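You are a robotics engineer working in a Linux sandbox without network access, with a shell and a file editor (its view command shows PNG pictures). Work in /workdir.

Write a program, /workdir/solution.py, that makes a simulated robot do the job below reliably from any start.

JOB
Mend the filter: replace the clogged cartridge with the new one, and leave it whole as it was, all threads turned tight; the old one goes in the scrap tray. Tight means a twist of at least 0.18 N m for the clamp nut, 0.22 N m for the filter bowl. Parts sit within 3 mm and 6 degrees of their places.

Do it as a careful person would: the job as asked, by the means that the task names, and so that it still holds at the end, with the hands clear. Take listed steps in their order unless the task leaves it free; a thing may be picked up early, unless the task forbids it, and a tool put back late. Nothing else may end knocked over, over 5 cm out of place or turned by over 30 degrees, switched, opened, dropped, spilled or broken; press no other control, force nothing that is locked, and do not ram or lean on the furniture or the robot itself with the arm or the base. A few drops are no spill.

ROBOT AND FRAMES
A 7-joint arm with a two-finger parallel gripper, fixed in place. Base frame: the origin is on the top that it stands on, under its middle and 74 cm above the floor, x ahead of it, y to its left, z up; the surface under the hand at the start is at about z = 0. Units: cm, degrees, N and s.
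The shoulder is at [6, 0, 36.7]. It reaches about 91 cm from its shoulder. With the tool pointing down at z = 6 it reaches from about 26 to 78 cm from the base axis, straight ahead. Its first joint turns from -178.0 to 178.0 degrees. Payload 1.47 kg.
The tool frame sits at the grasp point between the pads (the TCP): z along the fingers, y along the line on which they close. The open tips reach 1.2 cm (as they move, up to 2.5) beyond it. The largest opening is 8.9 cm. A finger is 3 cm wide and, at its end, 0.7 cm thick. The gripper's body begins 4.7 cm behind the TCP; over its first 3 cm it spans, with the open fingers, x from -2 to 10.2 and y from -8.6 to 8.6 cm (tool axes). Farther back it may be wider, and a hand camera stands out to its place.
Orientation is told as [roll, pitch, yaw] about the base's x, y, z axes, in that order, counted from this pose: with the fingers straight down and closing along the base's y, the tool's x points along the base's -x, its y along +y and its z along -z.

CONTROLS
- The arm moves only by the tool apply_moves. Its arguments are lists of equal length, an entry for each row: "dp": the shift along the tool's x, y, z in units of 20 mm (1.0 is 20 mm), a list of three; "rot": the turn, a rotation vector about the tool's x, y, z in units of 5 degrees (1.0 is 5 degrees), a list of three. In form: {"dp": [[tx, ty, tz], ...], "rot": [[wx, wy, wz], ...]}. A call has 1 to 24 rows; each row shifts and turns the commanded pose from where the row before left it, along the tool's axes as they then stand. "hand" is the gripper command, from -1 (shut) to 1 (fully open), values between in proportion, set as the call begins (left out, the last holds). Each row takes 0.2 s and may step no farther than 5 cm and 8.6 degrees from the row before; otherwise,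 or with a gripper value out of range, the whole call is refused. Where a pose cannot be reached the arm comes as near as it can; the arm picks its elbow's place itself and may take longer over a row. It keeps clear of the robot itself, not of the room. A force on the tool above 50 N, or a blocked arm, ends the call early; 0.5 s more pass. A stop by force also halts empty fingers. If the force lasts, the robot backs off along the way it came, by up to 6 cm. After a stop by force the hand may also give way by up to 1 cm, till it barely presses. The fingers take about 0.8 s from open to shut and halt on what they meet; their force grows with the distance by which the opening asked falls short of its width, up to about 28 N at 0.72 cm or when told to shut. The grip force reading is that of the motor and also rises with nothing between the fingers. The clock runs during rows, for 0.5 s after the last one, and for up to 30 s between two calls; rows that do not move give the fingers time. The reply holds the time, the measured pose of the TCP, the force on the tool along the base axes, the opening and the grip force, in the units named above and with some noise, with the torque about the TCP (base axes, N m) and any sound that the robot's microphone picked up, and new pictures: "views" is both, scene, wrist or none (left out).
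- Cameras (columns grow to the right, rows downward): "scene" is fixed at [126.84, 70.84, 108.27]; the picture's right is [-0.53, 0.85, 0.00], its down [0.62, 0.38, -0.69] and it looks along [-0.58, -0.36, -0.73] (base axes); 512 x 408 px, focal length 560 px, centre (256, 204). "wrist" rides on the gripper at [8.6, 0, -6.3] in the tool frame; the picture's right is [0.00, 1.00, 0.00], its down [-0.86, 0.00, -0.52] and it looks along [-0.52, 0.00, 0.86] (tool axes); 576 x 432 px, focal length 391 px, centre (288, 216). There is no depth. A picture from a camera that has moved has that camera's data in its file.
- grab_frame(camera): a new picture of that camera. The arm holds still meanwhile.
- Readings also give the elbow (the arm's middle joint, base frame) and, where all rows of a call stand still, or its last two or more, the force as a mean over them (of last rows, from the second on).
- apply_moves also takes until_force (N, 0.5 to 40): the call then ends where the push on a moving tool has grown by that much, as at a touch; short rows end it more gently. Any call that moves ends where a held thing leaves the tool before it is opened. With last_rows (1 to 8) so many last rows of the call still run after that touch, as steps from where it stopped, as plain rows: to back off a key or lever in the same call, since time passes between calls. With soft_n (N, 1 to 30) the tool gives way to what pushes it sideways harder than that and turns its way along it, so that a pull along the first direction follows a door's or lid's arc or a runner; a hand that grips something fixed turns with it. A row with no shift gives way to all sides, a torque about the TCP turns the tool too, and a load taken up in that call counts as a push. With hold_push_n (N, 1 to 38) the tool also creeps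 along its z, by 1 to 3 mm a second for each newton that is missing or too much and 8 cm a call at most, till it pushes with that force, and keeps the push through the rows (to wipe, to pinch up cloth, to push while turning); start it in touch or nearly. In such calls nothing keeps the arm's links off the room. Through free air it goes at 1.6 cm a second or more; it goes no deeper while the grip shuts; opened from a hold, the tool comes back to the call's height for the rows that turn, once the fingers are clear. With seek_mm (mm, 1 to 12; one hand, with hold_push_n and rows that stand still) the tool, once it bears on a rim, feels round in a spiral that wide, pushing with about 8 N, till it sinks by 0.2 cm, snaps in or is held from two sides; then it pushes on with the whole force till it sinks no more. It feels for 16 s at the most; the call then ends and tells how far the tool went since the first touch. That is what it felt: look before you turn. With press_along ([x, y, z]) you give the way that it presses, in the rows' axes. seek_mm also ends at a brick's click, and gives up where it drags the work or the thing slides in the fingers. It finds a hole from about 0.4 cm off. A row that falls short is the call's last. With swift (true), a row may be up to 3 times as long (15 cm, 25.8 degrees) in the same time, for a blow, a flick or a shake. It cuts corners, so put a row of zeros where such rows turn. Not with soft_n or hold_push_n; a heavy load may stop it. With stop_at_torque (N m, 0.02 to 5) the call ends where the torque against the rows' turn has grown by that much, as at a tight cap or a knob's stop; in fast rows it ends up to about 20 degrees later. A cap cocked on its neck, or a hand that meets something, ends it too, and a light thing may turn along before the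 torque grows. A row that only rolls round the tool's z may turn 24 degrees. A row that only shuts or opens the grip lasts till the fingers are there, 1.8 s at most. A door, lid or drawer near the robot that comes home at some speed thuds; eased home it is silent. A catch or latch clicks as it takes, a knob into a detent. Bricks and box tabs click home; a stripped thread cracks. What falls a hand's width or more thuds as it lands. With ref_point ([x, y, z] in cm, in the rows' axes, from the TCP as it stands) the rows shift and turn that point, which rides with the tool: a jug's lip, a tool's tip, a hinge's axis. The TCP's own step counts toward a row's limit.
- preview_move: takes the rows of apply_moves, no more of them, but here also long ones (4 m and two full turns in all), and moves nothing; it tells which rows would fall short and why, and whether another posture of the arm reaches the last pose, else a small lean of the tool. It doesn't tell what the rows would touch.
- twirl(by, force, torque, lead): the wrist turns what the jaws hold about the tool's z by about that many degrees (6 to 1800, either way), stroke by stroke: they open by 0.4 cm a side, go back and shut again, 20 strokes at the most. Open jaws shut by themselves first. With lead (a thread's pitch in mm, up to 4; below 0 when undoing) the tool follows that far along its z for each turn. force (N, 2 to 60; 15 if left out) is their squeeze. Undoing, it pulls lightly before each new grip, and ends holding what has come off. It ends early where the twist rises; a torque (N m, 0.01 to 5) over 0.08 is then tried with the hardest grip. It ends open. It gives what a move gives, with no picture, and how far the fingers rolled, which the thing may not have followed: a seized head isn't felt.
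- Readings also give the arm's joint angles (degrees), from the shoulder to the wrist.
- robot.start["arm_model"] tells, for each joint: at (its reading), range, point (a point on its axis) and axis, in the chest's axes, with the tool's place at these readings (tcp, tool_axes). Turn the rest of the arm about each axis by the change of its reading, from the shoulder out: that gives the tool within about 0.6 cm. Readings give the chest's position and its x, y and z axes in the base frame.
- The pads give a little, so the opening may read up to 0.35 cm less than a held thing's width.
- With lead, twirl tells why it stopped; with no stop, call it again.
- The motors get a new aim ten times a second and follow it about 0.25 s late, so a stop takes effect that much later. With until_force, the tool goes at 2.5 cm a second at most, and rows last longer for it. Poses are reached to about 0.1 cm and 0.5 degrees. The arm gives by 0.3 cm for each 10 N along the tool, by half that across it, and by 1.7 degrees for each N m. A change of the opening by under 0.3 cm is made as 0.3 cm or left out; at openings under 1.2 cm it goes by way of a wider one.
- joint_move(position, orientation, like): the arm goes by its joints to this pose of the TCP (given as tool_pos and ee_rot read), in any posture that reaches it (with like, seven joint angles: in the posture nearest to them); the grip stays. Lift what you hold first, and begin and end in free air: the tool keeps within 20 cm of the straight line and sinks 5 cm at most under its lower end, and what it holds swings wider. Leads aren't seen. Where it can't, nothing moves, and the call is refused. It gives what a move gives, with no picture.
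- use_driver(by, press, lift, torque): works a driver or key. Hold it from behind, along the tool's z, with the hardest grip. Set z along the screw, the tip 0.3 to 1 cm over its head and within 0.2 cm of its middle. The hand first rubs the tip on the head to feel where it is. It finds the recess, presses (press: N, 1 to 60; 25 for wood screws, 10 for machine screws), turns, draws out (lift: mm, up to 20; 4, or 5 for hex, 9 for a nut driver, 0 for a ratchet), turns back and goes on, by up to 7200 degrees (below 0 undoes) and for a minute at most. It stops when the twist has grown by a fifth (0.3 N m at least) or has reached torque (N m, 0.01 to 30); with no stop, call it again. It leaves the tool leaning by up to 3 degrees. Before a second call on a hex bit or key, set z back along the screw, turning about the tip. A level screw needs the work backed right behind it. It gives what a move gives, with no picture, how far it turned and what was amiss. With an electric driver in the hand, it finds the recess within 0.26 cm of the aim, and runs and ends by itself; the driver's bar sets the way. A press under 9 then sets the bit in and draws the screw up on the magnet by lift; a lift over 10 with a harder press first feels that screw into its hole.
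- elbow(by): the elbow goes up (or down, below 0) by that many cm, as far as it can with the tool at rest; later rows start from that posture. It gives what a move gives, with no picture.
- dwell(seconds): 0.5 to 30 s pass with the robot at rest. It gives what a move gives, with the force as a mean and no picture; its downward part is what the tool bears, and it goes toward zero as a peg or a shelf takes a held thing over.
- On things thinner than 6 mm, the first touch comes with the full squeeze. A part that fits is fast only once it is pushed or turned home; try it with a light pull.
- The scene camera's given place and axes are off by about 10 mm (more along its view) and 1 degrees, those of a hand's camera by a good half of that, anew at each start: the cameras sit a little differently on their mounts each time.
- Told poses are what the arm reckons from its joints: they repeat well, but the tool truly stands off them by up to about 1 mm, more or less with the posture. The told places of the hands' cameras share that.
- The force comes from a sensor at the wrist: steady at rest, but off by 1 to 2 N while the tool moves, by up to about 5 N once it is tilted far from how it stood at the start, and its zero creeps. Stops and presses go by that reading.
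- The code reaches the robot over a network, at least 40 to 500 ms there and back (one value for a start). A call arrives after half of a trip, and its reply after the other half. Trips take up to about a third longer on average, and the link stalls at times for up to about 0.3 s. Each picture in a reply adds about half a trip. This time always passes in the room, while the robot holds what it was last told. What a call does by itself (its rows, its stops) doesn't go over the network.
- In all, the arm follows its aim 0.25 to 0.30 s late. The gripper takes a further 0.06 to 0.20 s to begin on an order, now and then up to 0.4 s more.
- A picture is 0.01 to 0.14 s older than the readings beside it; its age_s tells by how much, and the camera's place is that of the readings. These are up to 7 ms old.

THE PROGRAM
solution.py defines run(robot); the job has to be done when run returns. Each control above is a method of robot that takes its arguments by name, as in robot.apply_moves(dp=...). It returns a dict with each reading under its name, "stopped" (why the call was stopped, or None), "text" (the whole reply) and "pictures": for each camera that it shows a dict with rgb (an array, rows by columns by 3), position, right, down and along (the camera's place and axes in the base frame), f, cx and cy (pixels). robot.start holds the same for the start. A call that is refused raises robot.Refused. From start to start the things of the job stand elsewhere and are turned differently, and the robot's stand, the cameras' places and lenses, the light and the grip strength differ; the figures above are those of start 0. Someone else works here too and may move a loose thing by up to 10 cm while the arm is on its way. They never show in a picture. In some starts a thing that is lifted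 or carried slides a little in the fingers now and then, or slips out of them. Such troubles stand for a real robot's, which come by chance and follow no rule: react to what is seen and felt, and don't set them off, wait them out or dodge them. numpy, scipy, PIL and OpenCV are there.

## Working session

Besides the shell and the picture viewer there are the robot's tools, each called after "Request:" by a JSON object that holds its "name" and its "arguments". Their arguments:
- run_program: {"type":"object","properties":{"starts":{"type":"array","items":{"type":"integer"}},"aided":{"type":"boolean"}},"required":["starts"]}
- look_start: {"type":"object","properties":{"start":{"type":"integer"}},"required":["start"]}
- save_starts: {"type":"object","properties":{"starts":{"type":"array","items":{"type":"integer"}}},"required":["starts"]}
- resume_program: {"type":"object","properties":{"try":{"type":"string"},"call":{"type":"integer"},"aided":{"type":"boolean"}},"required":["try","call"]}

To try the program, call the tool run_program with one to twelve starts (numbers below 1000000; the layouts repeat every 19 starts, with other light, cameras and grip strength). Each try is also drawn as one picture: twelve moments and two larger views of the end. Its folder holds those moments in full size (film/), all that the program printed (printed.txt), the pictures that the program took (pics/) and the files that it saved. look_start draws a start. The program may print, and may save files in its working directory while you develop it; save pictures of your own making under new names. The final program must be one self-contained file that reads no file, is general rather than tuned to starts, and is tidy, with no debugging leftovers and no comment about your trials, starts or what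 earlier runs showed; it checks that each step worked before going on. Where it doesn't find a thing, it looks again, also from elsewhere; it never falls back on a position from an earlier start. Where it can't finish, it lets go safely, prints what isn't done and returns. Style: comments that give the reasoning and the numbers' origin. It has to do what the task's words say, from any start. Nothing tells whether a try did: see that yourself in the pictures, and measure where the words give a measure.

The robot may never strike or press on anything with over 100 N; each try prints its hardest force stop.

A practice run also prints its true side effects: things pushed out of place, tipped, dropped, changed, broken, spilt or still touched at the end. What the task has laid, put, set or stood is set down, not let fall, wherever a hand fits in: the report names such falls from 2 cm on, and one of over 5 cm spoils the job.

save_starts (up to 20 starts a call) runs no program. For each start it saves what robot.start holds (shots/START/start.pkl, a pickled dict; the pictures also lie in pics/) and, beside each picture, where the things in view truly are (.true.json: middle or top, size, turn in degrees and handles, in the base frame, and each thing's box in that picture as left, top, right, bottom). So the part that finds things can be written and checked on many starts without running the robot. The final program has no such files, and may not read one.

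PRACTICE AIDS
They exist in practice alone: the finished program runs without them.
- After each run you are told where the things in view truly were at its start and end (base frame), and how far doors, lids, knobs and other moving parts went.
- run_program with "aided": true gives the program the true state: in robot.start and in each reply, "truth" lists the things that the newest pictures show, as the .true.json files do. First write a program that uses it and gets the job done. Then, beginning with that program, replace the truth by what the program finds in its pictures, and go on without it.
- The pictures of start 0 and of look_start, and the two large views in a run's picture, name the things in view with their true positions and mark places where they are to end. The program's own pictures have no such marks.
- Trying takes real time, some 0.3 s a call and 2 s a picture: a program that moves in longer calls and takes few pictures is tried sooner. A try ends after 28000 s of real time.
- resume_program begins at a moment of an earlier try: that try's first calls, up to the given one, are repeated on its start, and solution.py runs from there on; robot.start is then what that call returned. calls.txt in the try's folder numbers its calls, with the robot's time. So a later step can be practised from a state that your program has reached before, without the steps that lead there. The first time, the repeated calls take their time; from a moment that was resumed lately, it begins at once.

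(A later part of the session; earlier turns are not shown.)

Request:
{"name": "run_program", "arguments": {"starts": [1,2,3,4,5,6,7,11,12,14,15,17], "aided": true}}

```text
start 1: the program ran to its end; ended at 33 s after 12 calls; force stops 0; side effects: none; picture: runs/015_start1/film.png
truly, at the start (base frame, cm): new cartridge middle [41.7, -69.3, 1.2], turned 47.0 degrees; filter bowl middle [29.5, -45.0, 8.4], turned 90.0 degrees; scrap top [36.6, -11.2, 0.4], turned 98.0 degrees; scrap tray middle [36.6, -11.2, 1.1], turned 98.0 degrees
truly, at the end (base frame, cm): new cartridge middle [41.7, -69.3, 1.2], turned 47.0 degrees; filter bowl middle [29.5, -45.0, 8.4], turned 90.0 degrees; scrap top [36.6, -11.2, 0.4], turned 98.0 degrees; leaflet middle [3.3, -44.2, 13.3], turned 77.0 degrees; scrap tray middle [36.6, -11.2, 1.1], turned 98.0 degrees
 6.6, -17.9, 103.8, 2.2, 69.9, 57.7] | stopped None
    >> ["joints allow a turn about the tool's z of: [120.0, -230.0]"]
 | time: 20.0; tool_pos: [29.52, -45.02, 36.04]; ee_rot: [-0.2, -0.1, -12.6]; contact_force: [0.1, 0.0, -0.1]; mean force: [0.03, -0.06, -0.11]; wrist_torque: [0.0, 0.02, 0.0]; gripper_width: 8.89; grasp_force: 0.0; joint angles: [-47.9, 6.2, -15.3, 104.3, 1.7, 69.6, 128.9] | stopped None
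    >> ['mean force: [0.03, -0.06, -0.11]', "joints allow a turn about the tool's z of: [40.0, -300.0]"]
 | time: 22.8; tool_pos: [29.5, -45.07, 36.02]; ee_rot: [-0.1, -0.1, 52.6]; contact_force: [-0.1, 0.1, 0.1]; mean force: [-0.06, -0.01, 0.0]; wrist_torque: [-0.01, -0.02, 0.01]; gripper_width: 8.89; grasp_force: 0.0; joint angles: [-49.8, 6.3, -13.5, 104.1, 1.7, 69.7, 63.7] | stopped None
    >> ['mean force: [-0.06, -0.01, 0.0]', "joints allow a turn about the tool's z of: [110.0, -240.0]"]
 | time: 24.9; tool_pos: [29.46, -44.99, 19.05]; ee_rot: [-0.1, -0.1, 52.6]; contact_force: [0.0, 0.0, -0.2]; mean force: [0.15, -0.25, -0.42]; wrist_torque: [0.01, 0.0, 0.01]; gripper_width: 8.89; grasp_force: 0.0; joint angles: [-52.5, 17.8, -10.5, 118.7, 4.8, 43.9, 61.5] | stopped None
    >> ['mean force: [0.15, -0.25, -0.42]', "joints allow a turn about the tool's z of: [120.0, -250.0]"]
 | time: 27.7; tool_pos: [24.71, -43.64, 19.08]; ee_rot: [-0.1, 0.1, 123.0]; contact_force: [0.0, -0.1, -0.2]; mean force: [0.09, 0.04, -0.16]; wrist_torque: [0.03, 0.01, 0.01]; gripper_width: 8.89; grasp_force: 0.1; joint angles: [-62.4, 12.3, -4.5, 126.2, 1.6, 41.5, -11.0] | stopped None
    >> ['mean force: [0.09, 0.04, -0.16]', "joints allow a turn about the tool's z of: [190.0, -170.0]"]
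 | time: 29.5; tool_pos: [34.54, -44.97, 19.02]; ee_rot: [-0.2, 0.0, 132.1]; contact_force: [-0.1, 0.1, -0.1]; mean force: [0.14, -0.02, -0.19]; wrist_torque: [-0.01, -0.01, 0.01]; gripper_width: 8.89; grasp_force: 0.0; joint angles: [-56.7, 21.6, -1.0, 112.5, 0.8, 45.9, -10.3] | stopped None
    >> ['mean force: [0.14, -0.02, -0.19]', "joints allow a turn about the tool's z of: [220.0, -200.0]"]
 | time: 33.0; tool_pos: [29.53, -44.98, 19.05]; ee_rot: [0.1, 0.0, -132.5]; contact_force: [0.2, 0.2, 0.0]; mean force: [0.11, 0.12, -0.13]; wrist_torque: [-0.02, 0.02, 0.0]; gripper_width: 8.89; grasp_force: 0.1; joint angles: [-74.6, 18.0, 12.7, 118.6, -5.6, 43.9, -105.9] | stopped None
    >> ['mean force: [0.11, 0.12, -0.13]', "joints allow a turn about the tool's z of: [320.0, -100.0]"]

start 2: the program ran to its end; ended at 34 s after 12 calls; force stops 0; side effects: none; picture: runs/015_start2/film.png
truly, at the start (base frame, cm): new cartridge middle [-0.4, -23.7, 1.2], turned -162.0 degrees; filter bowl middle [35.0, -29.5, 8.4], turned 0.0 degrees; scrap top [70.5, -26.3, 0.4], turned -1.0 degrees; leaflet middle [47.2, 3.0, 13.3], turned -16.0 degrees
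truly, at the end (base frame, cm): new cartridge middle [-0.4, -23.7, 1.2], turned -162.0 degrees; filter bowl middle [35.0, -29.5, 8.4], turned 0.0 degrees; scrap top [70.5, -26.3, 0.4], turned -1.0 degrees; leaflet middle [47.2, 3.0, 13.3], turned -16.0 degrees; scrap tray middle [70.5, -26.3, 1.1], turned -1.0 degrees
 joint angles: [-47.2, -12.1, 1.6, 124.3, 0.4, 67.5, 58.9] | stopped None
    >> ["joints allow a turn about the tool's z of: [120.0, -240.0]"]
 | time: 20.5; tool_pos: [35.03, -29.5, 35.97]; ee_rot: [-0.1, -0.2, 4.5]; contact_force: [0.0, -0.1, 0.3]; mean force: [0.04, -0.11, 0.35]; wrist_torque: [0.01, 0.0, 0.0]; gripper_width: 8.88; grasp_force: 0.0; joint angles: [-56.7, -12.1, 10.4, 124.2, 2.4, 67.6, 128.0] | stopped None
    >> ['mean force: [0.04, -0.11, 0.35]', "joints allow a turn about the tool's z of: [50.0, -310.0]"]
 | time: 23.3; tool_pos: [35.01, -29.53, 35.94]; ee_rot: [0.0, -0.1, 69.3]; contact_force: [-0.2, 0.3, -0.1]; mean force: [-0.19, 0.18, -0.06]; wrist_torque: [-0.04, -0.03, 0.0]; gripper_width: 8.88; grasp_force: 0.1; joint angles: [-49.6, -11.7, 3.8, 124.0, 0.9, 67.8, 64.4] | stopped None
    >> ['mean force: [-0.19, 0.18, -0.06]', "joints allow a turn about the tool's z of: [110.0, -240.0]"]
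 | time: 25.4; tool_pos: [35.02, -29.44, 18.88]; ee_rot: [0.0, -0.2, 69.4]; contact_force: [0.4, -0.2, 0.3]; mean force: [0.53, -0.51, 0.0]; wrist_torque: [0.04, 0.07, 0.0]; gripper_width: 8.88; grasp_force: 0.1; joint angles: [-48.4, 2.5, 2.9, 139.3, 0.1, 38.3, 65.1] | stopped None
    >> ['mean force: [0.53, -0.51, 0.0]', "joints allow a turn about the tool's z of: [110.0, -240.0]"]
 | time: 28.2; tool_pos: [29.99, -29.59, 18.98]; ee_rot: [-0.1, -0.1, 138.8]; contact_force: [0.0, -0.1, 0.0]; mean force: [0.08, -0.13, 0.05]; wrist_torque: [0.01, 0.01, 0.0]; gripper_width: 8.88; grasp_force: 0.0; joint angles: [-49.7, -3.1, -1.4, 145.9, 0.0, 37.3, -9.8] | stopped None
    >> ['mean force: [0.08, -0.13, 0.05]', "joints allow a turn about the tool's z of: [180.0, -160.0]"]
 | time: 30.1; tool_pos: [39.81, -27.97, 18.94]; ee_rot: [0.0, -0.1, 150.2]; contact_force: [0.3, -0.2, 0.1]; mean force: [0.55, -0.18, 0.07]; wrist_torque: [0.02, 0.05, 0.0]; gripper_width: 8.88; grasp_force: 0.1; joint angles: [-43.2, 6.7, 3.6, 134.0, -0.7, 39.4, -9.2] | stopped None
    >> ['mean force: [0.55, -0.18, 0.07]', "joints allow a turn about the tool's z of: [180.0, -170.0]"]
 | time: 33.5; tool_pos: [35.03, -29.48, 18.97]; ee_rot: [0.0, 0.1, -115.7]; contact_force: [0.3, -0.3, 0.0]; mean force: [0.09, -0.27, 0.06]; wrist_torque: [0.04, 0.05, 0.01]; gripper_width: 8.88; grasp_force: 0.0; joint angles: [-49.1, 2.4, 3.7, 139.3, -0.2, 38.3, -109.6] | stopped None
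    >> ['mean force: [0.09, -0.27, 0.06]', "joints allow a turn about the tool's z of: [280.0, -60.0]"]

start 3: the program ran to its end; ended at 38 s after 13 calls; force stops 0; side effects: none; picture: runs/015_start3/film.png
truly, at the start (base frame, cm): new cartridge middle [69.2, 22.5, 1.2], turned 72.0 degrees; filter bowl middle [55.0, 29.5, 8.4], turned 180.0 degrees; scrap top [22.5, 18.6, 0.4], turned -147.0 degrees; leaflet middle [63.8, 3.1, 13.3], turned -173.0 degrees
truly, at the end (base frame, cm): new cartridge middle [69.2, 22.5, 1.2], turned 72.0 degrees; filter bowl middle [55.0, 29.5, 8.4], turned 180.0 degrees; scrap top [22.5, 18.6, 0.4], turned -147.0 degrees; leaflet middle [63.8, 3.1, 13.3], turned -173.0 degrees; scrap tray middle [22.5, 18.6, 1.1], turned -147.0 degrees
86.1, 26.6, 78.6, 42.6] | stopped None
    >> ["joints allow a turn about the tool's z of: [150.0, -230.0]"]
 | time: 24.6; tool_pos: [54.96, 29.52, 36.11]; ee_rot: [0.0, -0.2, 81.1]; contact_force: [0.2, -0.2, 0.2]; mean force: [-0.1, -0.21, 0.04]; wrist_torque: [0.03, 0.02, 0.0]; gripper_width: 8.88; grasp_force: 0.0; joint angles: [-98.4, -38.1, 108.0, 85.2, 36.4, 82.8, 107.7] | stopped None
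    >> ['mean force: [-0.1, -0.21, 0.04]', "joints allow a turn about the tool's z of: [80.0, -300.0]"]
 | time: 27.6; tool_pos: [54.96, 29.48, 36.13]; ee_rot: [0.0, -0.2, 146.1]; contact_force: [-0.2, 0.0, 0.5]; mean force: [-0.14, -0.02, 0.32]; wrist_torque: [0.0, -0.04, 0.01]; gripper_width: 8.88; grasp_force: 0.0; joint angles: [-104.0, -31.0, 119.6, 85.5, 27.3, 79.3, 47.9] | stopped None
    >> ['mean force: [-0.14, -0.02, 0.32]', "joints allow a turn about the tool's z of: [140.0, -240.0]"]
 | time: 29.8; tool_pos: [54.94, 29.46, 19.11]; ee_rot: [0.0, -0.2, 146.0]; contact_force: [-0.2, -0.1, 0.4]; mean force: [0.18, -0.09, -0.21]; wrist_torque: [0.02, -0.04, 0.01]; gripper_width: 8.88; grasp_force: 0.1; joint angles: [-105.6, -41.6, 126.9, 100.0, 38.6, 58.7, 40.8] | stopped None
    >> ['mean force: [0.18, -0.09, -0.21]', "joints allow a turn about the tool's z of: [150.0, -230.0]"]
 | time: 32.8; tool_pos: [53.89, 24.61, 19.13]; ee_rot: [0.1, 0.0, -142.9]; contact_force: [-0.2, -0.3, 0.4]; mean force: [-0.18, -0.08, 0.42]; wrist_torque: [0.05, -0.05, 0.0]; gripper_width: 8.88; grasp_force: 0.2; joint angles: [-113.7, -29.9, 136.6, 109.9, 26.2, 50.5, -27.5] | stopped None
    >> ['mean force: [-0.18, -0.08, 0.42]', "joints allow a turn about the tool's z of: [220.0, -160.0]"]
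 | time: 34.7; tool_pos: [54.57, 34.51, 19.09]; ee_rot: [0.2, -0.2, -134.7]; contact_force: [-0.1, -0.2, 0.1]; mean force: [-0.04, 0.34, 0.27]; wrist_torque: [0.04, -0.03, 0.0]; gripper_width: 8.88; grasp_force: 0.1; joint angles: [-114.3, -38.9, 142.2, 94.0, 27.2, 56.7, -26.5] | stopped None
    >> ['mean force: [-0.04, 0.34, 0.27]', "joints allow a turn about the tool's z of: [220.0, -160.0]"]
 | time: 38.3; tool_pos: [54.96, 29.49, 19.13]; ee_rot: [0.1, 0.0, -39.0]; contact_force: [-0.2, -0.1, 0.4]; mean force: [-0.26, -0.3, 0.28]; wrist_torque: [0.02, -0.04, 0.01]; gripper_width: 8.88; grasp_force: 0.1; joint angles: [-124.7, -31.2, 152.0, 101.8, 18.2, 51.5, -121.8] | stopped None
    >> ['mean force: [-0.26, -0.3, 0.28]', "joints allow a turn about the tool's z of: [320.0, -60.0]"]

start 4: the program ran to its end; ended at 38 s after 12 calls; force stops 0; side effects: none; picture: runs/015_start4/film.png
truly, at the start (base frame, cm): new cartridge middle [59.3, 33.5, 1.2], turned 149.0 degrees; filter bowl middle [50.0, 29.5, 8.4], turned 180.0 degrees; scrap top [27.7, 27.8, 0.4], turned 146.0 degrees; scrap tray middle [27.7, 27.8, 1.1], turned 146.0 degrees
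truly, at the end (base frame, cm): new cartridge middle [59.3, 33.5, 1.2], turned 149.0 degrees; filter bowl middle [50.0, 29.5, 8.4], turned 180.0 degrees; scrap top [27.7, 27.8, 0.4], turned 146.0 degrees; scrap tray middle [27.7, 27.8, 1.1], turned 146.0 degrees; leaflet middle [62.9, 4.4, 13.3], turned -160.0 degrees
 [33.5, 10.6, 0.3, 98.7, 0.2, 70.8, 59.0] | stopped None
    >> ["joints allow a turn about the tool's z of: [120.0, -230.0]"]
 | time: 23.1; tool_pos: [49.98, 29.59, 35.88]; ee_rot: [-0.1, -0.2, 83.8]; contact_force: [-0.1, -0.3, -0.3]; mean force: [-0.13, -0.13, -0.22]; wrist_torque: [0.05, -0.01, 0.01]; gripper_width: 8.88; grasp_force: 0.1; joint angles: [43.1, 10.5, -10.1, 99.0, 2.0, 70.5, 128.6] | stopped None
    >> ['mean force: [-0.13, -0.13, -0.22]', "joints allow a turn about the tool's z of: [50.0, -310.0]"]
 | time: 26.3; tool_pos: [49.99, 29.58, 35.93]; ee_rot: [0.0, -0.2, 148.7]; contact_force: [0.1, -0.1, -0.3]; mean force: [0.0, -0.11, -0.1]; wrist_torque: [0.03, 0.02, 0.01]; gripper_width: 8.88; grasp_force: 0.0; joint angles: [37.9, 10.6, -4.5, 98.6, 1.0, 70.9, 64.5] | stopped None
    >> ['mean force: [0.0, -0.11, -0.1]', "joints allow a turn about the tool's z of: [110.0, -240.0]"]
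 | time: 28.7; tool_pos: [49.94, 29.55, 18.89]; ee_rot: [0.0, -0.2, 148.7]; contact_force: [-0.1, 0.0, -0.2]; mean force: [0.03, -0.04, -0.46]; wrist_torque: [0.01, -0.02, 0.01]; gripper_width: 8.88; grasp_force: 0.0; joint angles: [37.1, 21.4, -3.5, 113.2, 2.0, 45.6, 63.8] | stopped None
    >> ['mean force: [0.03, -0.04, -0.46]', "joints allow a turn about the tool's z of: [150.0, -280.0]"]
 | time: 31.8; tool_pos: [49.18, 24.58, 18.93]; ee_rot: [0.1, 0.1, -140.4]; contact_force: [0.1, -0.1, -0.3]; mean force: [-0.27, -0.03, -0.29]; wrist_torque: [0.02, 0.01, 0.01]; gripper_width: 8.88; grasp_force: 0.1; joint angles: [23.7, 16.0, 6.1, 121.2, -2.6, 42.8, -8.1] | stopped None
    >> ['mean force: [-0.27, -0.03, -0.29]', "joints allow a turn about the tool's z of: [190.0, -200.0]"]
 | time: 34.1; tool_pos: [49.37, 34.51, 18.88]; ee_rot: [0.0, 0.0, -131.6]; contact_force: [-0.1, -0.1, -0.2]; mean force: [0.0, 0.11, -0.24]; wrist_torque: [0.02, -0.02, 0.01]; gripper_width: 8.88; grasp_force: 0.0; joint angles: [29.9, 25.7, 9.6, 106.9, -5.6, 47.8, -6.1] | stopped None
    >> ['mean force: [0.0, 0.11, -0.24]', "joints allow a turn about the tool's z of: [220.0, -200.0]"]
 | time: 37.9; tool_pos: [49.98, 29.54, 18.86]; ee_rot: [0.2, 0.0, -36.3]; contact_force: [-0.1, 0.2, -0.5]; mean force: [-0.15, 0.07, -0.21]; wrist_torque: [-0.02, 0.0, 0.01]; gripper_width: 8.88; grasp_force: 0.1; joint angles: [11.8, 23.1, 23.7, 113.2, -12.5, 46.0, -101.2] | stopped None
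    >> ['mean force: [-0.15, 0.07, -0.21]', "joints allow a turn about the tool's z of: [320.0, -100.0]"]

start 5: the program ran to its end; ended at 34 s after 12 calls; force stops 0; side effects: none; picture: runs/015_start5/film.png
truly, at the start (base frame, cm): new cartridge middle [50.3, 32.9, 1.2], turned -139.0 degrees; filter bowl middle [50.0, 19.5, 8.4], turned 180.0 degrees; scrap top [31.6, 22.1, 0.4], turned 149.0 degrees; scrap tray middle [31.6, 22.1, 1.1], turned 149.0 degrees
truly, at the end (base frame, cm): new cartridge middle [50.3, 32.9, 1.2], turned -139.0 degrees; filter bowl middle [50.0, 19.5, 8.4], turned 180.0 degrees; scrap top [31.6, 22.1, 0.4], turned 149.0 degrees; leaflet middle [50.1, -1.8, 13.3], turned 166.0 degrees; scrap tray middle [31.6, 22.1, 1.1], turned 149.0 degrees
ngles: [33.8, 1.2, -10.0, 110.0, 0.2, 68.9, 59.0] | stopped None
    >> ["joints allow a turn about the tool's z of: [110.0, -230.0]"]
 | time: 21.3; tool_pos: [49.98, 19.55, 35.98]; ee_rot: [0.1, -0.1, 74.0]; contact_force: [0.1, -0.1, -0.2]; mean force: [0.0, 0.05, -0.31]; wrist_torque: [0.01, 0.01, 0.01]; gripper_width: 8.87; grasp_force: 0.0; joint angles: [33.3, 1.1, -9.4, 110.2, 0.3, 68.7, 129.7] | stopped None
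    >> ['mean force: [0.0, 0.05, -0.31]', "joints allow a turn about the tool's z of: [40.0, -300.0]"]
 | time: 24.1; tool_pos: [50.01, 19.54, 36.05]; ee_rot: [0.1, -0.1, 138.8]; contact_force: [-0.1, 0.2, -0.1]; mean force: [-0.14, 0.07, -0.25]; wrist_torque: [-0.02, -0.02, 0.01]; gripper_width: 8.87; grasp_force: 0.1; joint angles: [31.7, 1.2, -7.9, 110.0, 0.2, 69.0, 65.0] | stopped None
    >> ['mean force: [-0.14, 0.07, -0.25]', "joints allow a turn about the tool's z of: [110.0, -240.0]"]
 | time: 26.1; tool_pos: [50.01, 19.51, 19.02]; ee_rot: [0.1, -0.1, 138.8]; contact_force: [-0.3, 0.1, 0.2]; mean force: [0.07, 0.2, -0.47]; wrist_torque: [-0.02, -0.05, 0.01]; gripper_width: 8.87; grasp_force: 0.0; joint angles: [30.5, 13.5, -6.7, 124.5, 2.4, 42.2, 63.4] | stopped None
    >> ['mean force: [0.07, 0.2, -0.47]', "joints allow a turn about the tool's z of: [120.0, -250.0]"]
 | time: 29.0; tool_pos: [48.38, 14.79, 19.01]; ee_rot: [0.2, 0.1, -150.7]; contact_force: [-0.3, 0.0, -0.3]; mean force: [-0.29, 0.06, -0.28]; wrist_torque: [-0.01, -0.05, 0.01]; gripper_width: 8.87; grasp_force: 0.0; joint angles: [20.3, 8.0, -1.0, 132.1, -0.1, 39.7, -9.9] | stopped None
    >> ['mean force: [-0.29, 0.06, -0.28]', "joints allow a turn about the tool's z of: [190.0, -170.0]"]
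 | time: 30.8; tool_pos: [50.32, 24.5, 19.0]; ee_rot: [0.2, -0.1, -140.9]; contact_force: [-0.2, 0.2, 0.0]; mean force: [-0.03, 0.31, -0.14]; wrist_torque: [-0.02, -0.03, 0.01]; gripper_width: 8.87; grasp_force: 0.1; joint angles: [28.8, 17.4, 0.2, 118.9, -0.3, 43.8, -9.9] | stopped None
    >> ['mean force: [-0.03, 0.31, -0.14]', "joints allow a turn about the tool's z of: [220.0, -200.0]"]
 | time: 34.2; tool_pos: [50.07, 19.48, 18.98]; ee_rot: [0.0, -0.1, -46.1]; contact_force: [-0.3, 0.2, 0.1]; mean force: [-0.4, 0.23, -0.06]; wrist_torque: [-0.02, -0.03, 0.01]; gripper_width: 8.87; grasp_force: 0.1; joint angles: [12.0, 13.8, 12.1, 124.5, -4.4, 42.1, -106.9] | stopped None
    >> ['mean force: [-0.4, 0.23, -0.06]', "joints allow a turn about the tool's z of: [290.0, -70.0]"]

start 6: the program ran to its end; ended at 35 s after 12 calls; force stops 0; side effects: none; picture: runs/015_start6/film.png
truly, at the start (base frame, cm): new cartridge middle [65.1, -15.3, 1.2], turned 66.0 degrees; filter bowl middle [52.7, -10.9, 8.4], turned 135.0 degrees; scrap top [29.5, 14.6, 0.4], turned 138.0 degrees; leaflet middle [41.2, -40.2, 13.3], turned 122.0 degrees
truly, at the end (base frame, cm): new cartridge middle [65.1, -15.3, 1.2], turned 66.0 degrees; filter bowl middle [52.7, -10.9, 8.4], turned 135.0 degrees; scrap top [29.5, 14.6, 0.4], turned 138.0 degrees; leaflet middle [41.2, -40.2, 13.3], turned 122.0 degrees; scrap tray middle [29.5, 14.6, 1.1], turned 138.0 degrees
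, 5.8, 110.7, -0.3, 68.5, 59.2] | stopped None
    >> ["joints allow a turn about the tool's z of: [110.0, -230.0]"]
 | time: 21.5; tool_pos: [52.68, -10.84, 35.9]; ee_rot: [0.0, 0.2, 37.0]; contact_force: [0.0, -0.1, -0.2]; mean force: [0.03, -0.09, -0.1]; wrist_torque: [0.03, 0.0, 0.0]; gripper_width: 8.88; grasp_force: 0.0; joint angles: [-17.7, 0.8, 4.8, 110.6, -0.2, 68.7, 130.1] | stopped None
    >> ['mean force: [0.03, -0.09, -0.1]', "joints allow a turn about the tool's z of: [40.0, -300.0]"]
 | time: 24.4; tool_pos: [52.7, -10.84, 35.88]; ee_rot: [0.1, 0.2, 102.0]; contact_force: [0.0, -0.3, -0.1]; mean force: [-0.15, -0.26, -0.12]; wrist_torque: [0.04, -0.01, -0.01]; gripper_width: 8.88; grasp_force: 0.0; joint angles: [-17.5, 0.7, 4.5, 110.8, -0.3, 68.4, 65.1] | stopped None
    >> ['mean force: [-0.15, -0.26, -0.12]', "joints allow a turn about the tool's z of: [110.0, -240.0]"]
 | time: 26.4; tool_pos: [52.65, -10.82, 18.92]; ee_rot: [0.1, 0.2, 102.0]; contact_force: [-0.2, -0.1, -0.1]; mean force: [0.21, -0.29, -0.65]; wrist_torque: [0.03, -0.04, -0.01]; gripper_width: 8.88; grasp_force: 0.1; joint angles: [-23.0, 13.3, 10.2, 125.3, -3.8, 41.7, 67.8] | stopped None
    >> ['mean force: [0.21, -0.29, -0.65]', "joints allow a turn about the tool's z of: [110.0, -280.0]"]
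 | time: 29.3; tool_pos: [48.52, -13.68, 18.89]; ee_rot: [0.2, 0.0, 172.0]; contact_force: [0.0, -0.4, -0.3]; mean force: [-0.09, -0.3, -0.17]; wrist_torque: [0.06, 0.0, -0.01]; gripper_width: 8.88; grasp_force: 0.1; joint angles: [-32.4, 8.3, 14.7, 132.4, -3.5, 39.7, -7.1] | stopped None
    >> ['mean force: [-0.09, -0.3, -0.17]', "joints allow a turn about the tool's z of: [180.0, -170.0]"]
 | time: 31.2; tool_pos: [55.88, -7.05, 18.89]; ee_rot: [0.1, -0.2, -178.1]; contact_force: [0.0, -0.3, -0.2]; mean force: [0.2, -0.08, -0.17]; wrist_torque: [0.04, -0.01, -0.01]; gripper_width: 8.88; grasp_force: 0.1; joint angles: [-25.1, 18.0, 17.8, 119.3, -8.0, 43.9, -4.2] | stopped None
    >> ['mean force: [0.2, -0.08, -0.17]', "joints allow a turn about the tool's z of: [190.0, -200.0]"]
 | time: 34.7; tool_pos: [52.66, -10.9, 18.93]; ee_rot: [0.2, 0.2, -83.4]; contact_force: [-0.1, -0.1, -0.1]; mean force: [-0.21, -0.26, -0.16]; wrist_torque: [0.01, 0.0, -0.01]; gripper_width: 8.88; grasp_force: 0.2; joint angles: [-45.1, 15.5, 32.6, 125.1, -12.0, 42.3, -101.2] | stopped None
    >> ['mean force: [-0.21, -0.26, -0.16]', "joints allow a turn about the tool's z of: [290.0, -100.0]"]

start 7: the program ran to its end; ended at 37 s after 12 calls; force stops 0; side effects: none; picture: runs/015_start7/film.png
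truly, at the start (base frame, cm): new cartridge middle [32.3, -77.7, 1.2], turned -98.0 degrees; filter bowl middle [19.5, -50.0, 8.4], turned 90.0 degrees; scrap top [8.9, -23.6, 0.4], turned 86.0 degrees; leaflet middle [-8.5, -62.6, 13.3], turned 93.0 degrees; scrap tray middle [8.9, -23.6, 1.1], turned 86.0 degrees
truly, at the end (base frame, cm): new cartridge middle [32.3, -77.7, 1.2], turned -98.0 degrees; filter bowl middle [19.5, -50.0, 8.4], turned 90.0 degrees; scrap top [8.9, -23.6, 0.4], turned 86.0 degrees; leaflet middle [-8.5, -62.6, 13.3], turned 93.0 degrees; scrap tray middle [8.9, -23.6, 1.1], turned 86.0 degrees
 8.3, 9.9, 101.4, -1.7, 70.5, 60.3] | stopped None
    >> ["joints allow a turn about the tool's z of: [110.0, -240.0]"]
 | time: 22.1; tool_pos: [19.52, -50.0, 36.01]; ee_rot: [0.2, -0.1, -24.9]; contact_force: [0.0, -0.1, -0.1]; mean force: [0.11, -0.09, 0.01]; wrist_torque: [0.01, 0.01, -0.01]; gripper_width: 8.88; grasp_force: 0.2; joint angles: [-84.8, 8.3, 10.5, 101.6, -1.4, 70.3, 131.0] | stopped None
    >> ['mean force: [0.11, -0.09, 0.01]', "joints allow a turn about the tool's z of: [40.0, -310.0]"]
 | time: 25.3; tool_pos: [19.51, -49.99, 36.05]; ee_rot: [-0.1, 0.1, 40.2]; contact_force: [0.1, -0.3, -0.1]; mean force: [0.16, -0.27, -0.09]; wrist_torque: [0.03, 0.02, -0.01]; gripper_width: 8.88; grasp_force: 0.1; joint angles: [-85.7, 8.1, 11.6, 101.8, -1.7, 70.1, 66.2] | stopped None
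    >> ['mean force: [0.16, -0.27, -0.09]', "joints allow a turn about the tool's z of: [110.0, -240.0]"]
 | time: 27.7; tool_pos: [19.49, -50.0, 19.03]; ee_rot: [-0.1, 0.1, 40.1]; contact_force: [0.0, -0.2, 0.1]; mean force: [0.17, -0.48, -0.21]; wrist_torque: [0.04, 0.01, 0.0]; gripper_width: 8.88; grasp_force: 0.1; joint angles: [-86.2, 19.6, 11.9, 116.2, -5.6, 44.6, 69.0] | stopped None
    >> ['mean force: [0.17, -0.48, -0.21]', "joints allow a turn about the tool's z of: [110.0, -280.0]"]
 | time: 30.9; tool_pos: [15.08, -47.63, 19.01]; ee_rot: [0.0, 0.0, 110.6]; contact_force: [0.0, -0.5, -0.2]; mean force: [0.12, -0.15, 0.02]; wrist_torque: [0.07, 0.01, 0.0]; gripper_width: 8.88; grasp_force: 0.1; joint angles: [-100.0, 14.9, 21.3, 123.8, -7.9, 42.6, -4.1] | stopped None
    >> ['mean force: [0.12, -0.15, 0.02]', "joints allow a turn about the tool's z of: [190.0, -200.0]"]
 | time: 33.2; tool_pos: [24.36, -50.97, 19.02]; ee_rot: [-0.1, -0.1, 119.8]; contact_force: [0.0, -0.1, -0.1]; mean force: [0.3, -0.26, -0.14]; wrist_torque: [0.01, 0.0, 0.0]; gripper_width: 8.88; grasp_force: 0.0; joint angles: [-92.6, 25.3, 24.5, 109.8, -13.8, 47.8, -0.6] | stopped None
    >> ['mean force: [0.3, -0.26, -0.14]', "joints allow a turn about the tool's z of: [190.0, -200.0]"]
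 | time: 37.0; tool_pos: [19.49, -49.93, 19.06]; ee_rot: [0.1, -0.2, -145.1]; contact_force: [0.1, -0.1, -0.1]; mean force: [0.09, -0.03, -0.02]; wrist_torque: [0.01, 0.0, -0.01]; gripper_width: 8.88; grasp_force: 0.2; joint angles: [-113.8, 25.0, 41.7, 115.6, -22.6, 47.4, -94.0] | stopped None
    >> ['mean force: [0.09, -0.03, -0.02]', "joints allow a turn about the tool's z of: [290.0, -100.0]"]

start 11: the program ran to its end; ended at 39 s after 12 calls; force stops 0; side effects: none; picture: runs/015_start11/film.png
truly, at the start (base frame, cm): new cartridge middle [52.0, 5.3, 1.2], turned -48.0 degrees; filter bowl middle [55.0, -9.5, 8.4], turned 0.0 degrees; scrap top [73.3, -1.5, 0.4], turned 0.0 degrees
truly, at the end (base frame, cm): new cartridge middle [52.0, 5.3, 1.2], turned -48.0 degrees; filter bowl middle [55.0, -9.5, 8.4], turned 0.0 degrees; scrap top [73.3, -1.5, 0.4], turned 0.0 degrees; scrap tray middle [73.3, -1.5, 1.1], turned 0.0 degrees; leaflet middle [68.2, 26.0, 13.3], turned 1.0 degrees
s: [-21.8, 4.9, 11.1, 105.7, -0.9, 69.7, 59.9] | stopped None
    >> ["joints allow a turn about the tool's z of: [110.0, -230.0]"]
 | time: 23.8; tool_pos: [55.04, -9.61, 36.01]; ee_rot: [0.1, -0.1, 38.6]; contact_force: [0.3, 0.1, -0.2]; mean force: [0.24, 0.16, -0.17]; wrist_torque: [-0.03, 0.04, 0.0]; gripper_width: 8.87; grasp_force: 0.1; joint angles: [-18.5, 4.7, 7.6, 105.9, -0.5, 69.5, 130.6] | stopped None
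    >> ['mean force: [0.24, 0.16, -0.17]', "joints allow a turn about the tool's z of: [40.0, -300.0]"]
 | time: 27.0; tool_pos: [55.06, -9.56, 36.04]; ee_rot: [0.1, -0.2, 103.9]; contact_force: [0.3, -0.2, -0.5]; mean force: [0.42, -0.19, -0.46]; wrist_torque: [0.03, 0.05, 0.0]; gripper_width: 8.87; grasp_force: 0.1; joint angles: [-19.7, 4.8, 9.0, 105.7, -0.7, 69.8, 65.5] | stopped None
    >> ['mean force: [0.42, -0.19, -0.46]', "joints allow a turn about the tool's z of: [110.0, -240.0]"]
 | time: 29.5; tool_pos: [54.99, -9.55, 19.07]; ee_rot: [0.0, 0.0, 103.8]; contact_force: [0.4, -0.1, -0.2]; mean force: [0.64, 0.02, -0.66]; wrist_torque: [0.0, 0.05, -0.01]; gripper_width: 8.87; grasp_force: 0.1; joint angles: [-18.2, 16.4, 7.5, 120.5, -3.1, 43.3, 67.4] | stopped None
    >> ['mean force: [0.64, 0.02, -0.66]', "joints allow a turn about the tool's z of: [110.0, -280.0]"]
 | time: 32.8; tool_pos: [50.95, -12.45, 19.06]; ee_rot: [0.0, 0.0, 174.5]; contact_force: [0.6, 0.2, -0.3]; mean force: [0.46, 0.26, -0.15]; wrist_torque: [-0.04, 0.1, 0.0]; gripper_width: 8.87; grasp_force: 0.1; joint angles: [-33.0, 11.5, 17.7, 128.0, -5.3, 41.2, -6.1] | stopped None
    >> ['mean force: [0.46, 0.26, -0.15]', "joints allow a turn about the tool's z of: [190.0, -200.0]"]
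 | time: 35.0; tool_pos: [58.11, -5.66, 19.02]; ee_rot: [-0.1, -0.2, -176.2]; contact_force: [0.3, 0.0, -0.1]; mean force: [0.54, -0.04, -0.03]; wrist_torque: [0.01, 0.04, -0.01]; gripper_width: 8.87; grasp_force: 0.0; joint angles: [-25.0, 21.6, 20.1, 114.2, -10.1, 46.0, -3.0] | stopped None
    >> ['mean force: [0.54, -0.04, -0.03]', "joints allow a turn about the tool's z of: [190.0, -200.0]"]
 | time: 38.9; tool_pos: [55.04, -9.53, 19.02]; ee_rot: [-0.1, -0.1, -81.1]; contact_force: [0.6, 0.3, -0.1]; mean force: [0.53, 0.22, -0.01]; wrist_torque: [-0.04, 0.09, 0.0]; gripper_width: 8.87; grasp_force: 0.0; joint angles: [-45.1, 19.9, 35.6, 120.0, -16.6, 44.8, -98.1] | stopped None
    >> ['mean force: [0.53, 0.22, -0.01]', "joints allow a turn about the tool's z of: [290.0, -100.0]"]

start 12: the program ran to its end; ended at 33 s after 12 calls; force stops 0; side effects: none; picture: runs/015_start12/film.png
truly, at the start (base frame, cm): new cartridge middle [43.5, 58.2, 1.2], turned 56.0 degrees; filter bowl middle [25.1, 52.7, 8.4], turned -135.0 degrees; scrap top [6.9, 45.2, 0.4], turned -102.0 degrees; leaflet middle [46.9, 25.7, 13.3], turned -125.0 degrees
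truly, at the end (base frame, cm): new cartridge middle [43.5, 58.2, 1.2], turned 56.0 degrees; filter bowl middle [25.1, 52.7, 8.4], turned -135.0 degrees; scrap top [6.9, 45.2, 0.4], turned -102.0 degrees; scrap tray middle [6.9, 45.2, 1.1], turned -102.0 degrees; leaflet middle [46.9, 25.7, 13.3], turned -125.0 degrees
angles: [56.6, 17.2, 15.9, 90.2, -4.7, 73.2, 62.3] | stopped None
    >> ["joints allow a turn about the tool's z of: [120.0, -270.0]"]
 | time: 19.7; tool_pos: [25.17, 52.68, 36.01]; ee_rot: [-0.1, -0.1, 120.0]; contact_force: [0.2, -0.3, -0.3]; mean force: [0.19, -0.14, -0.2]; wrist_torque: [0.04, 0.02, 0.0]; gripper_width: 8.88; grasp_force: 0.0; joint angles: [62.8, 16.7, 8.5, 90.5, -2.5, 72.8, 131.6] | stopped None
    >> ['mean force: [0.19, -0.14, -0.2]', "joints allow a turn about the tool's z of: [40.0, -340.0]"]
 | time: 22.6; tool_pos: [25.15, 52.74, 36.03]; ee_rot: [-0.1, -0.1, -175.0]; contact_force: [0.0, 0.0, -0.2]; mean force: [-0.01, -0.06, -0.29]; wrist_torque: [0.0, 0.0, 0.0]; gripper_width: 8.88; grasp_force: 0.0; joint angles: [56.3, 17.3, 16.2, 90.2, -4.8, 73.2, 68.2] | stopped None
    >> ['mean force: [-0.01, -0.06, -0.29]', "joints allow a turn about the tool's z of: [110.0, -250.0]"]
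 | time: 24.7; tool_pos: [25.13, 52.67, 19.04]; ee_rot: [-0.1, -0.1, -175.0]; contact_force: [-0.1, 0.0, -0.2]; mean force: [0.04, 0.13, -0.68]; wrist_torque: [0.0, -0.02, 0.0]; gripper_width: 8.88; grasp_force: 0.1; joint angles: [59.5, 26.7, 11.7, 105.3, -6.8, 48.5, 69.5] | stopped None
    >> ['mean force: [0.04, 0.13, -0.68]', "joints allow a turn about the tool's z of: [130.0, -270.0]"]
 | time: 27.5; tool_pos: [27.37, 48.2, 19.05]; ee_rot: [0.0, 0.2, -104.1]; contact_force: [-0.1, 0.0, 0.0]; mean force: [0.01, -0.11, 0.07]; wrist_torque: [0.01, -0.01, 0.01]; gripper_width: 8.88; grasp_force: 0.1; joint angles: [43.9, 22.5, 23.8, 113.7, -12.4, 46.0, -1.3] | stopped None
    >> ['mean force: [0.01, -0.11, 0.07]', "joints allow a turn about the tool's z of: [190.0, -200.0]"]
 | time: 29.4; tool_pos: [21.74, 56.31, 19.04]; ee_rot: [-0.2, 0.0, -95.8]; contact_force: [-0.1, -0.2, -0.4]; mean force: [-0.26, 0.24, -0.25]; wrist_torque: [0.03, -0.01, 0.0]; gripper_width: 8.88; grasp_force: 0.1; joint angles: [53.1, 33.1, 25.2, 98.1, -16.8, 52.5, 0.8] | stopped None
    >> ['mean force: [-0.26, 0.24, -0.25]', "joints allow a turn about the tool's z of: [200.0, -200.0]"]
 | time: 32.8; tool_pos: [25.15, 52.7, 19.0]; ee_rot: [0.2, -0.2, -0.3]; contact_force: [0.1, 0.2, -0.1]; mean force: [0.22, 0.19, -0.12]; wrist_torque: [-0.03, 0.01, 0.0]; gripper_width: 8.88; grasp_force: 0.1; joint angles: [32.8, 34.1, 43.1, 104.2, -28.9, 52.9, -90.8] | stopped None
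    >> ['mean force: [0.22, 0.19, -0.12]', "joints allow a turn about the tool's z of: [290.0, -100.0]"]

start 14: the program ran to its end; ended at 38 s after 12 calls; force stops 0; side effects: none; picture: runs/015_start14/film.png
truly, at the start (base frame, cm): new cartridge middle [24.0, 33.7, 1.2], turned 99.0 degrees; filter bowl middle [14.5, 40.0, 8.4], turned 90.0 degrees; scrap top [24.3, 68.5, 0.4], turned 61.0 degrees; leaflet middle [-13.1, 52.4, 13.3], turned 87.0 degrees
truly, at the end (base frame, cm): new cartridge middle [24.0, 33.7, 1.2], turned 99.0 degrees; filter bowl middle [14.5, 40.0, 8.4], turned 90.0 degrees; scrap top [24.3, 68.5, 0.4], turned 61.0 degrees; leaflet middle [-13.1, 52.4, 13.3], turned 87.0 degrees; scrap tray middle [24.3, 68.5, 1.1], turned 61.0 degrees
force: 0.1; joint angles: [69.2, -13.0, 8.0, 125.0, 2.1, 67.8, 57.7] | stopped None
    >> ["joints allow a turn about the tool's z of: [120.0, -240.0]"]
 | time: 22.2; tool_pos: [14.47, 40.01, 36.06]; ee_rot: [-0.1, 0.0, 128.1]; contact_force: [0.2, 0.1, -0.1]; mean force: [0.12, -0.14, 0.26]; wrist_torque: [-0.02, 0.02, 0.01]; gripper_width: 8.88; grasp_force: 0.0; joint angles: [63.9, -13.2, 13.0, 125.0, 3.1, 67.8, 127.3] | stopped None
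    >> ['mean force: [0.12, -0.14, 0.26]', "joints allow a turn about the tool's z of: [50.0, -310.0]"]
 | time: 25.4; tool_pos: [14.53, 39.99, 36.02]; ee_rot: [-0.1, 0.1, -167.1]; contact_force: [0.1, -0.5, 0.4]; mean force: [0.0, -0.41, 0.31]; wrist_torque: [0.07, 0.01, 0.0]; gripper_width: 8.88; grasp_force: 0.1; joint angles: [68.5, -13.0, 8.7, 125.0, 2.1, 67.8, 63.3] | stopped None
    >> ['mean force: [0.0, -0.41, 0.31]', "joints allow a turn about the tool's z of: [110.0, -240.0]"]
 | time: 27.9; tool_pos: [14.4, 39.99, 19.03]; ee_rot: [0.0, 0.0, -167.1]; contact_force: [0.0, -0.3, 0.1]; mean force: [0.22, 0.11, -0.23]; wrist_torque: [0.05, 0.01, 0.0]; gripper_width: 8.88; grasp_force: 0.1; joint angles: [66.8, 1.5, 11.3, 140.4, -0.5, 38.1, 65.6] | stopped None
    >> ['mean force: [0.22, 0.11, -0.23]', "joints allow a turn about the tool's z of: [110.0, -240.0]"]
 | time: 31.1; tool_pos: [17.32, 35.9, 19.02]; ee_rot: [-0.1, 0.2, -97.7]; contact_force: [-0.3, -0.4, 0.5]; mean force: [-0.03, -0.34, 0.43]; wrist_torque: [0.05, -0.04, 0.0]; gripper_width: 8.88; grasp_force: 0.0; joint angles: [63.5, -4.2, 9.0, 147.0, 1.3, 37.0, -10.9] | stopped None
    >> ['mean force: [-0.03, -0.34, 0.43]', "joints allow a turn about the tool's z of: [180.0, -160.0]"]
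 | time: 33.4; tool_pos: [10.54, 43.17, 19.04]; ee_rot: [0.1, -0.2, -86.0]; contact_force: [0.1, -0.6, 0.4]; mean force: [-0.02, -0.27, 0.37]; wrist_torque: [0.09, 0.02, 0.0]; gripper_width: 8.88; grasp_force: 0.2; joint angles: [68.8, 6.0, 15.3, 134.9, -2.6, 39.5, -8.0] | stopped None
    >> ['mean force: [-0.02, -0.27, 0.37]', "joints allow a turn about the tool's z of: [180.0, -170.0]"]
 | time: 37.3; tool_pos: [14.45, 39.99, 19.02]; ee_rot: [0.0, 0.0, 8.1]; contact_force: [0.3, -0.4, 0.0]; mean force: [0.15, -0.4, 0.0]; wrist_torque: [0.05, 0.04, 0.0]; gripper_width: 8.88; grasp_force: 0.0; joint angles: [59.5, 1.6, 18.5, 140.4, -0.9, 38.1, -109.4] | stopped None
    >> ['mean force: [0.15, -0.4, 0.0]', "joints allow a turn about the tool's z of: [280.0, -60.0]"]

start 15: the program ran to its end; ended at 34 s after 12 calls; force stops 0; side effects: none; picture: runs/015_start15/film.png
truly, at the start (base frame, cm): new cartridge middle [11.0, -57.1, 1.2], turned 119.0 degrees; filter bowl middle [19.5, -50.0, 8.4], turned 90.0 degrees; scrap top [15.4, -17.5, 0.4], turned 115.0 degrees; scrap tray middle [15.4, -17.5, 1.1], turned 115.0 degrees
truly, at the end (base frame, cm): new cartridge middle [11.0, -57.1, 1.2], turned 119.0 degrees; filter bowl middle [19.5, -50.0, 8.4], turned 90.0 degrees; scrap top [15.4, -17.5, 0.4], turned 115.0 degrees; leaflet middle [-7.9, -39.8, 13.3], turned 81.0 degrees; scrap tray middle [15.4, -17.5, 1.1], turned 115.0 degrees
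: [-43.8, 9.7, -33.6, 101.5, 5.7, 70.6, 55.1] | stopped None
    >> ["joints allow a turn about the tool's z of: [120.0, -230.0]"]
 | time: 20.7; tool_pos: [19.55, -50.07, 36.07]; ee_rot: [-0.1, -0.1, -24.8]; contact_force: [-0.1, 0.4, -0.1]; mean force: [-0.12, 0.27, -0.06]; wrist_torque: [-0.05, -0.02, 0.0]; gripper_width: 8.88; grasp_force: 0.1; joint angles: [-38.1, 10.4, -40.0, 101.5, 7.1, 70.6, 124.8] | stopped None
    >> ['mean force: [-0.12, 0.27, -0.06]', "joints allow a turn about the tool's z of: [50.0, -300.0]"]
 | time: 23.6; tool_pos: [19.57, -50.02, 36.06]; ee_rot: [0.0, -0.2, 39.9]; contact_force: [0.0, 0.2, 0.4]; mean force: [-0.1, 0.18, 0.37]; wrist_torque: [-0.03, 0.0, 0.0]; gripper_width: 8.88; grasp_force: 0.0; joint angles: [-42.8, 9.8, -34.8, 101.4, 6.1, 70.6, 60.8] | stopped None
    >> ['mean force: [-0.1, 0.18, 0.37]', "joints allow a turn about the tool's z of: [110.0, -240.0]"]
 | time: 25.8; tool_pos: [19.52, -50.05, 19.06]; ee_rot: [0.0, -0.2, 39.9]; contact_force: [-0.1, 0.4, -0.1]; mean force: [-0.19, 0.03, -0.27]; wrist_torque: [-0.06, -0.02, 0.0]; gripper_width: 8.88; grasp_force: 0.1; joint angles: [-48.1, 21.8, -28.5, 115.6, 14.5, 46.0, 55.1] | stopped None
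    >> ['mean force: [-0.19, 0.03, -0.27]', "joints allow a turn about the tool's z of: [150.0, -280.0]"]
 | time: 28.8; tool_pos: [15.09, -47.65, 19.09]; ee_rot: [0.0, 0.0, 110.8]; contact_force: [0.0, 0.2, 0.0]; mean force: [-0.11, 0.31, 0.11]; wrist_torque: [-0.03, 0.0, 0.0]; gripper_width: 8.88; grasp_force: 0.0; joint angles: [-58.9, 14.9, -20.8, 123.7, 7.7, 42.6, -15.5] | stopped None
    >> ['mean force: [-0.11, 0.31, 0.11]', "joints allow a turn about the tool's z of: [220.0, -170.0]"]
 | time: 30.7; tool_pos: [24.4, -50.98, 19.08]; ee_rot: [0.0, -0.1, 119.6]; contact_force: [-0.1, 0.2, 0.3]; mean force: [0.12, 0.08, 0.32]; wrist_torque: [-0.03, -0.02, 0.01]; gripper_width: 8.88; grasp_force: 0.0; joint angles: [-55.3, 24.1, -16.1, 109.9, 8.8, 47.3, -15.7] | stopped None
    >> ['mean force: [0.12, 0.08, 0.32]', "joints allow a turn about the tool's z of: [220.0, -170.0]"]
 | time: 34.2; tool_pos: [19.6, -49.99, 19.06]; ee_rot: [0.1, 0.0, -145.1]; contact_force: [-0.2, 0.3, 0.3]; mean force: [-0.3, 0.32, 0.28]; wrist_torque: [-0.04, -0.03, 0.0]; gripper_width: 8.88; grasp_force: 0.0; joint angles: [-71.6, 19.2, -3.3, 116.2, 1.6, 44.5, -110.7] | stopped None
    >> ['mean force: [-0.3, 0.32, 0.28]', "joints allow a turn about the tool's z of: [320.0, -70.0]"]

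start 17: the program ran to its end; ended at 40 s after 12 calls; force stops 0; side effects: none; picture: runs/015_start17/film.png
truly, at the start (base frame, cm): new cartridge middle [52.6, 12.4, 1.2], turned 50.0 degrees; filter bowl middle [45.0, 24.5, 8.4], turned 180.0 degrees; scrap top [25.6, 32.6, 0.4], turned -176.0 degrees; leaflet middle [46.0, -9.5, 13.3], turned 177.0 degrees
truly, at the end (base frame, cm): new cartridge middle [52.6, 12.4, 1.2], turned 50.0 degrees; filter bowl middle [45.0, 24.5, 8.4], turned 180.0 degrees; scrap top [25.6, 32.6, 0.4], turned -176.0 degrees; scrap tray middle [25.6, 32.6, 1.1], turned -176.0 degrees; leaflet middle [46.0, -9.5, 13.3], turned 177.0 degrees
 0.0; joint angles: [75.7, -3.6, -42.5, 114.5, -2.6, 68.4, 61.5] | stopped None
    >> ["joints allow a turn about the tool's z of: [110.0, -280.0]"]
 | time: 23.7; tool_pos: [44.97, 24.52, 35.87]; ee_rot: [0.1, 0.0, 82.1]; contact_force: [0.1, 0.0, -0.3]; mean force: [0.1, -0.06, 0.0]; wrist_torque: [0.0, 0.0, 0.0]; gripper_width: 8.88; grasp_force: 0.0; joint angles: [69.9, -3.4, -36.9, 114.8, -2.2, 68.1, 131.9] | stopped None
    >> ['mean force: [0.1, -0.06, 0.0]', "joints allow a turn about the tool's z of: [40.0, -350.0]"]
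 | time: 27.0; tool_pos: [45.02, 24.47, 35.92]; ee_rot: [0.1, -0.1, 147.0]; contact_force: [-0.2, -0.2, 0.1]; mean force: [0.03, 0.07, -0.11]; wrist_torque: [0.02, -0.03, 0.0]; gripper_width: 8.88; grasp_force: 0.1; joint angles: [69.0, -3.3, -36.1, 114.6, -2.1, 68.3, 66.8] | stopped None
    >> ['mean force: [0.03, 0.07, -0.11]', "joints allow a turn about the tool's z of: [100.0, -240.0]"]
 | time: 29.7; tool_pos: [44.99, 24.44, 18.87]; ee_rot: [0.2, -0.1, 147.0]; contact_force: [-0.1, 0.1, -0.2]; mean force: [0.43, 0.19, -0.37]; wrist_torque: [-0.02, -0.02, 0.0]; gripper_width: 8.88; grasp_force: 0.1; joint angles: [68.8, 12.8, -37.2, 129.1, 11.7, 41.4, 56.5] | stopped None
    >> ['mean force: [0.43, 0.19, -0.37]', "joints allow a turn about the tool's z of: [150.0, -240.0]"]
 | time: 33.0; tool_pos: [44.05, 19.59, 18.92]; ee_rot: [0.1, 0.1, -142.8]; contact_force: [0.1, 0.0, -0.3]; mean force: [-0.02, 0.07, -0.03]; wrist_torque: [0.0, 0.02, 0.01]; gripper_width: 8.88; grasp_force: 0.1; joint angles: [58.0, 5.6, -30.7, 136.5, 4.4, 38.7, -13.2] | stopped None
    >> ['mean force: [-0.02, 0.07, -0.03]', "joints allow a turn about the tool's z of: [230.0, -160.0]"]
 | time: 35.4; tool_pos: [44.51, 29.53, 18.92]; ee_rot: [0.0, -0.1, -132.8]; contact_force: [0.0, 0.0, 0.0]; mean force: [-0.01, 0.16, 0.15]; wrist_torque: [0.0, 0.0, 0.0]; gripper_width: 8.88; grasp_force: 0.1; joint angles: [63.5, 15.9, -26.8, 123.5, 10.3, 42.8, -17.1] | stopped None
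    >> ['mean force: [-0.01, 0.16, 0.15]', "joints allow a turn about the tool's z of: [220.0, -160.0]"]
 | time: 39.5; tool_pos: [45.04, 24.51, 18.93]; ee_rot: [0.1, -0.1, -38.1]; contact_force: [0.1, 0.2, 0.0]; mean force: [0.03, 0.0, 0.04]; wrist_torque: [-0.04, 0.0, 0.0]; gripper_width: 8.88; grasp_force: 0.2; joint angles: [46.5, 10.4, -14.5, 129.5, 3.9, 40.4, -112.6] | stopped None
    >> ['mean force: [0.03, 0.0, 0.04]', "joints allow a turn about the tool's z of: [320.0, -60.0]"]
```

```bash
cd /workdir; ls runs | tail -12
```

```text
015_start1
015_start11
015_start12
015_start14
015_start15
015_start17
015_start2
015_start3
015_start4
015_start5
015_start6
015_start7
```

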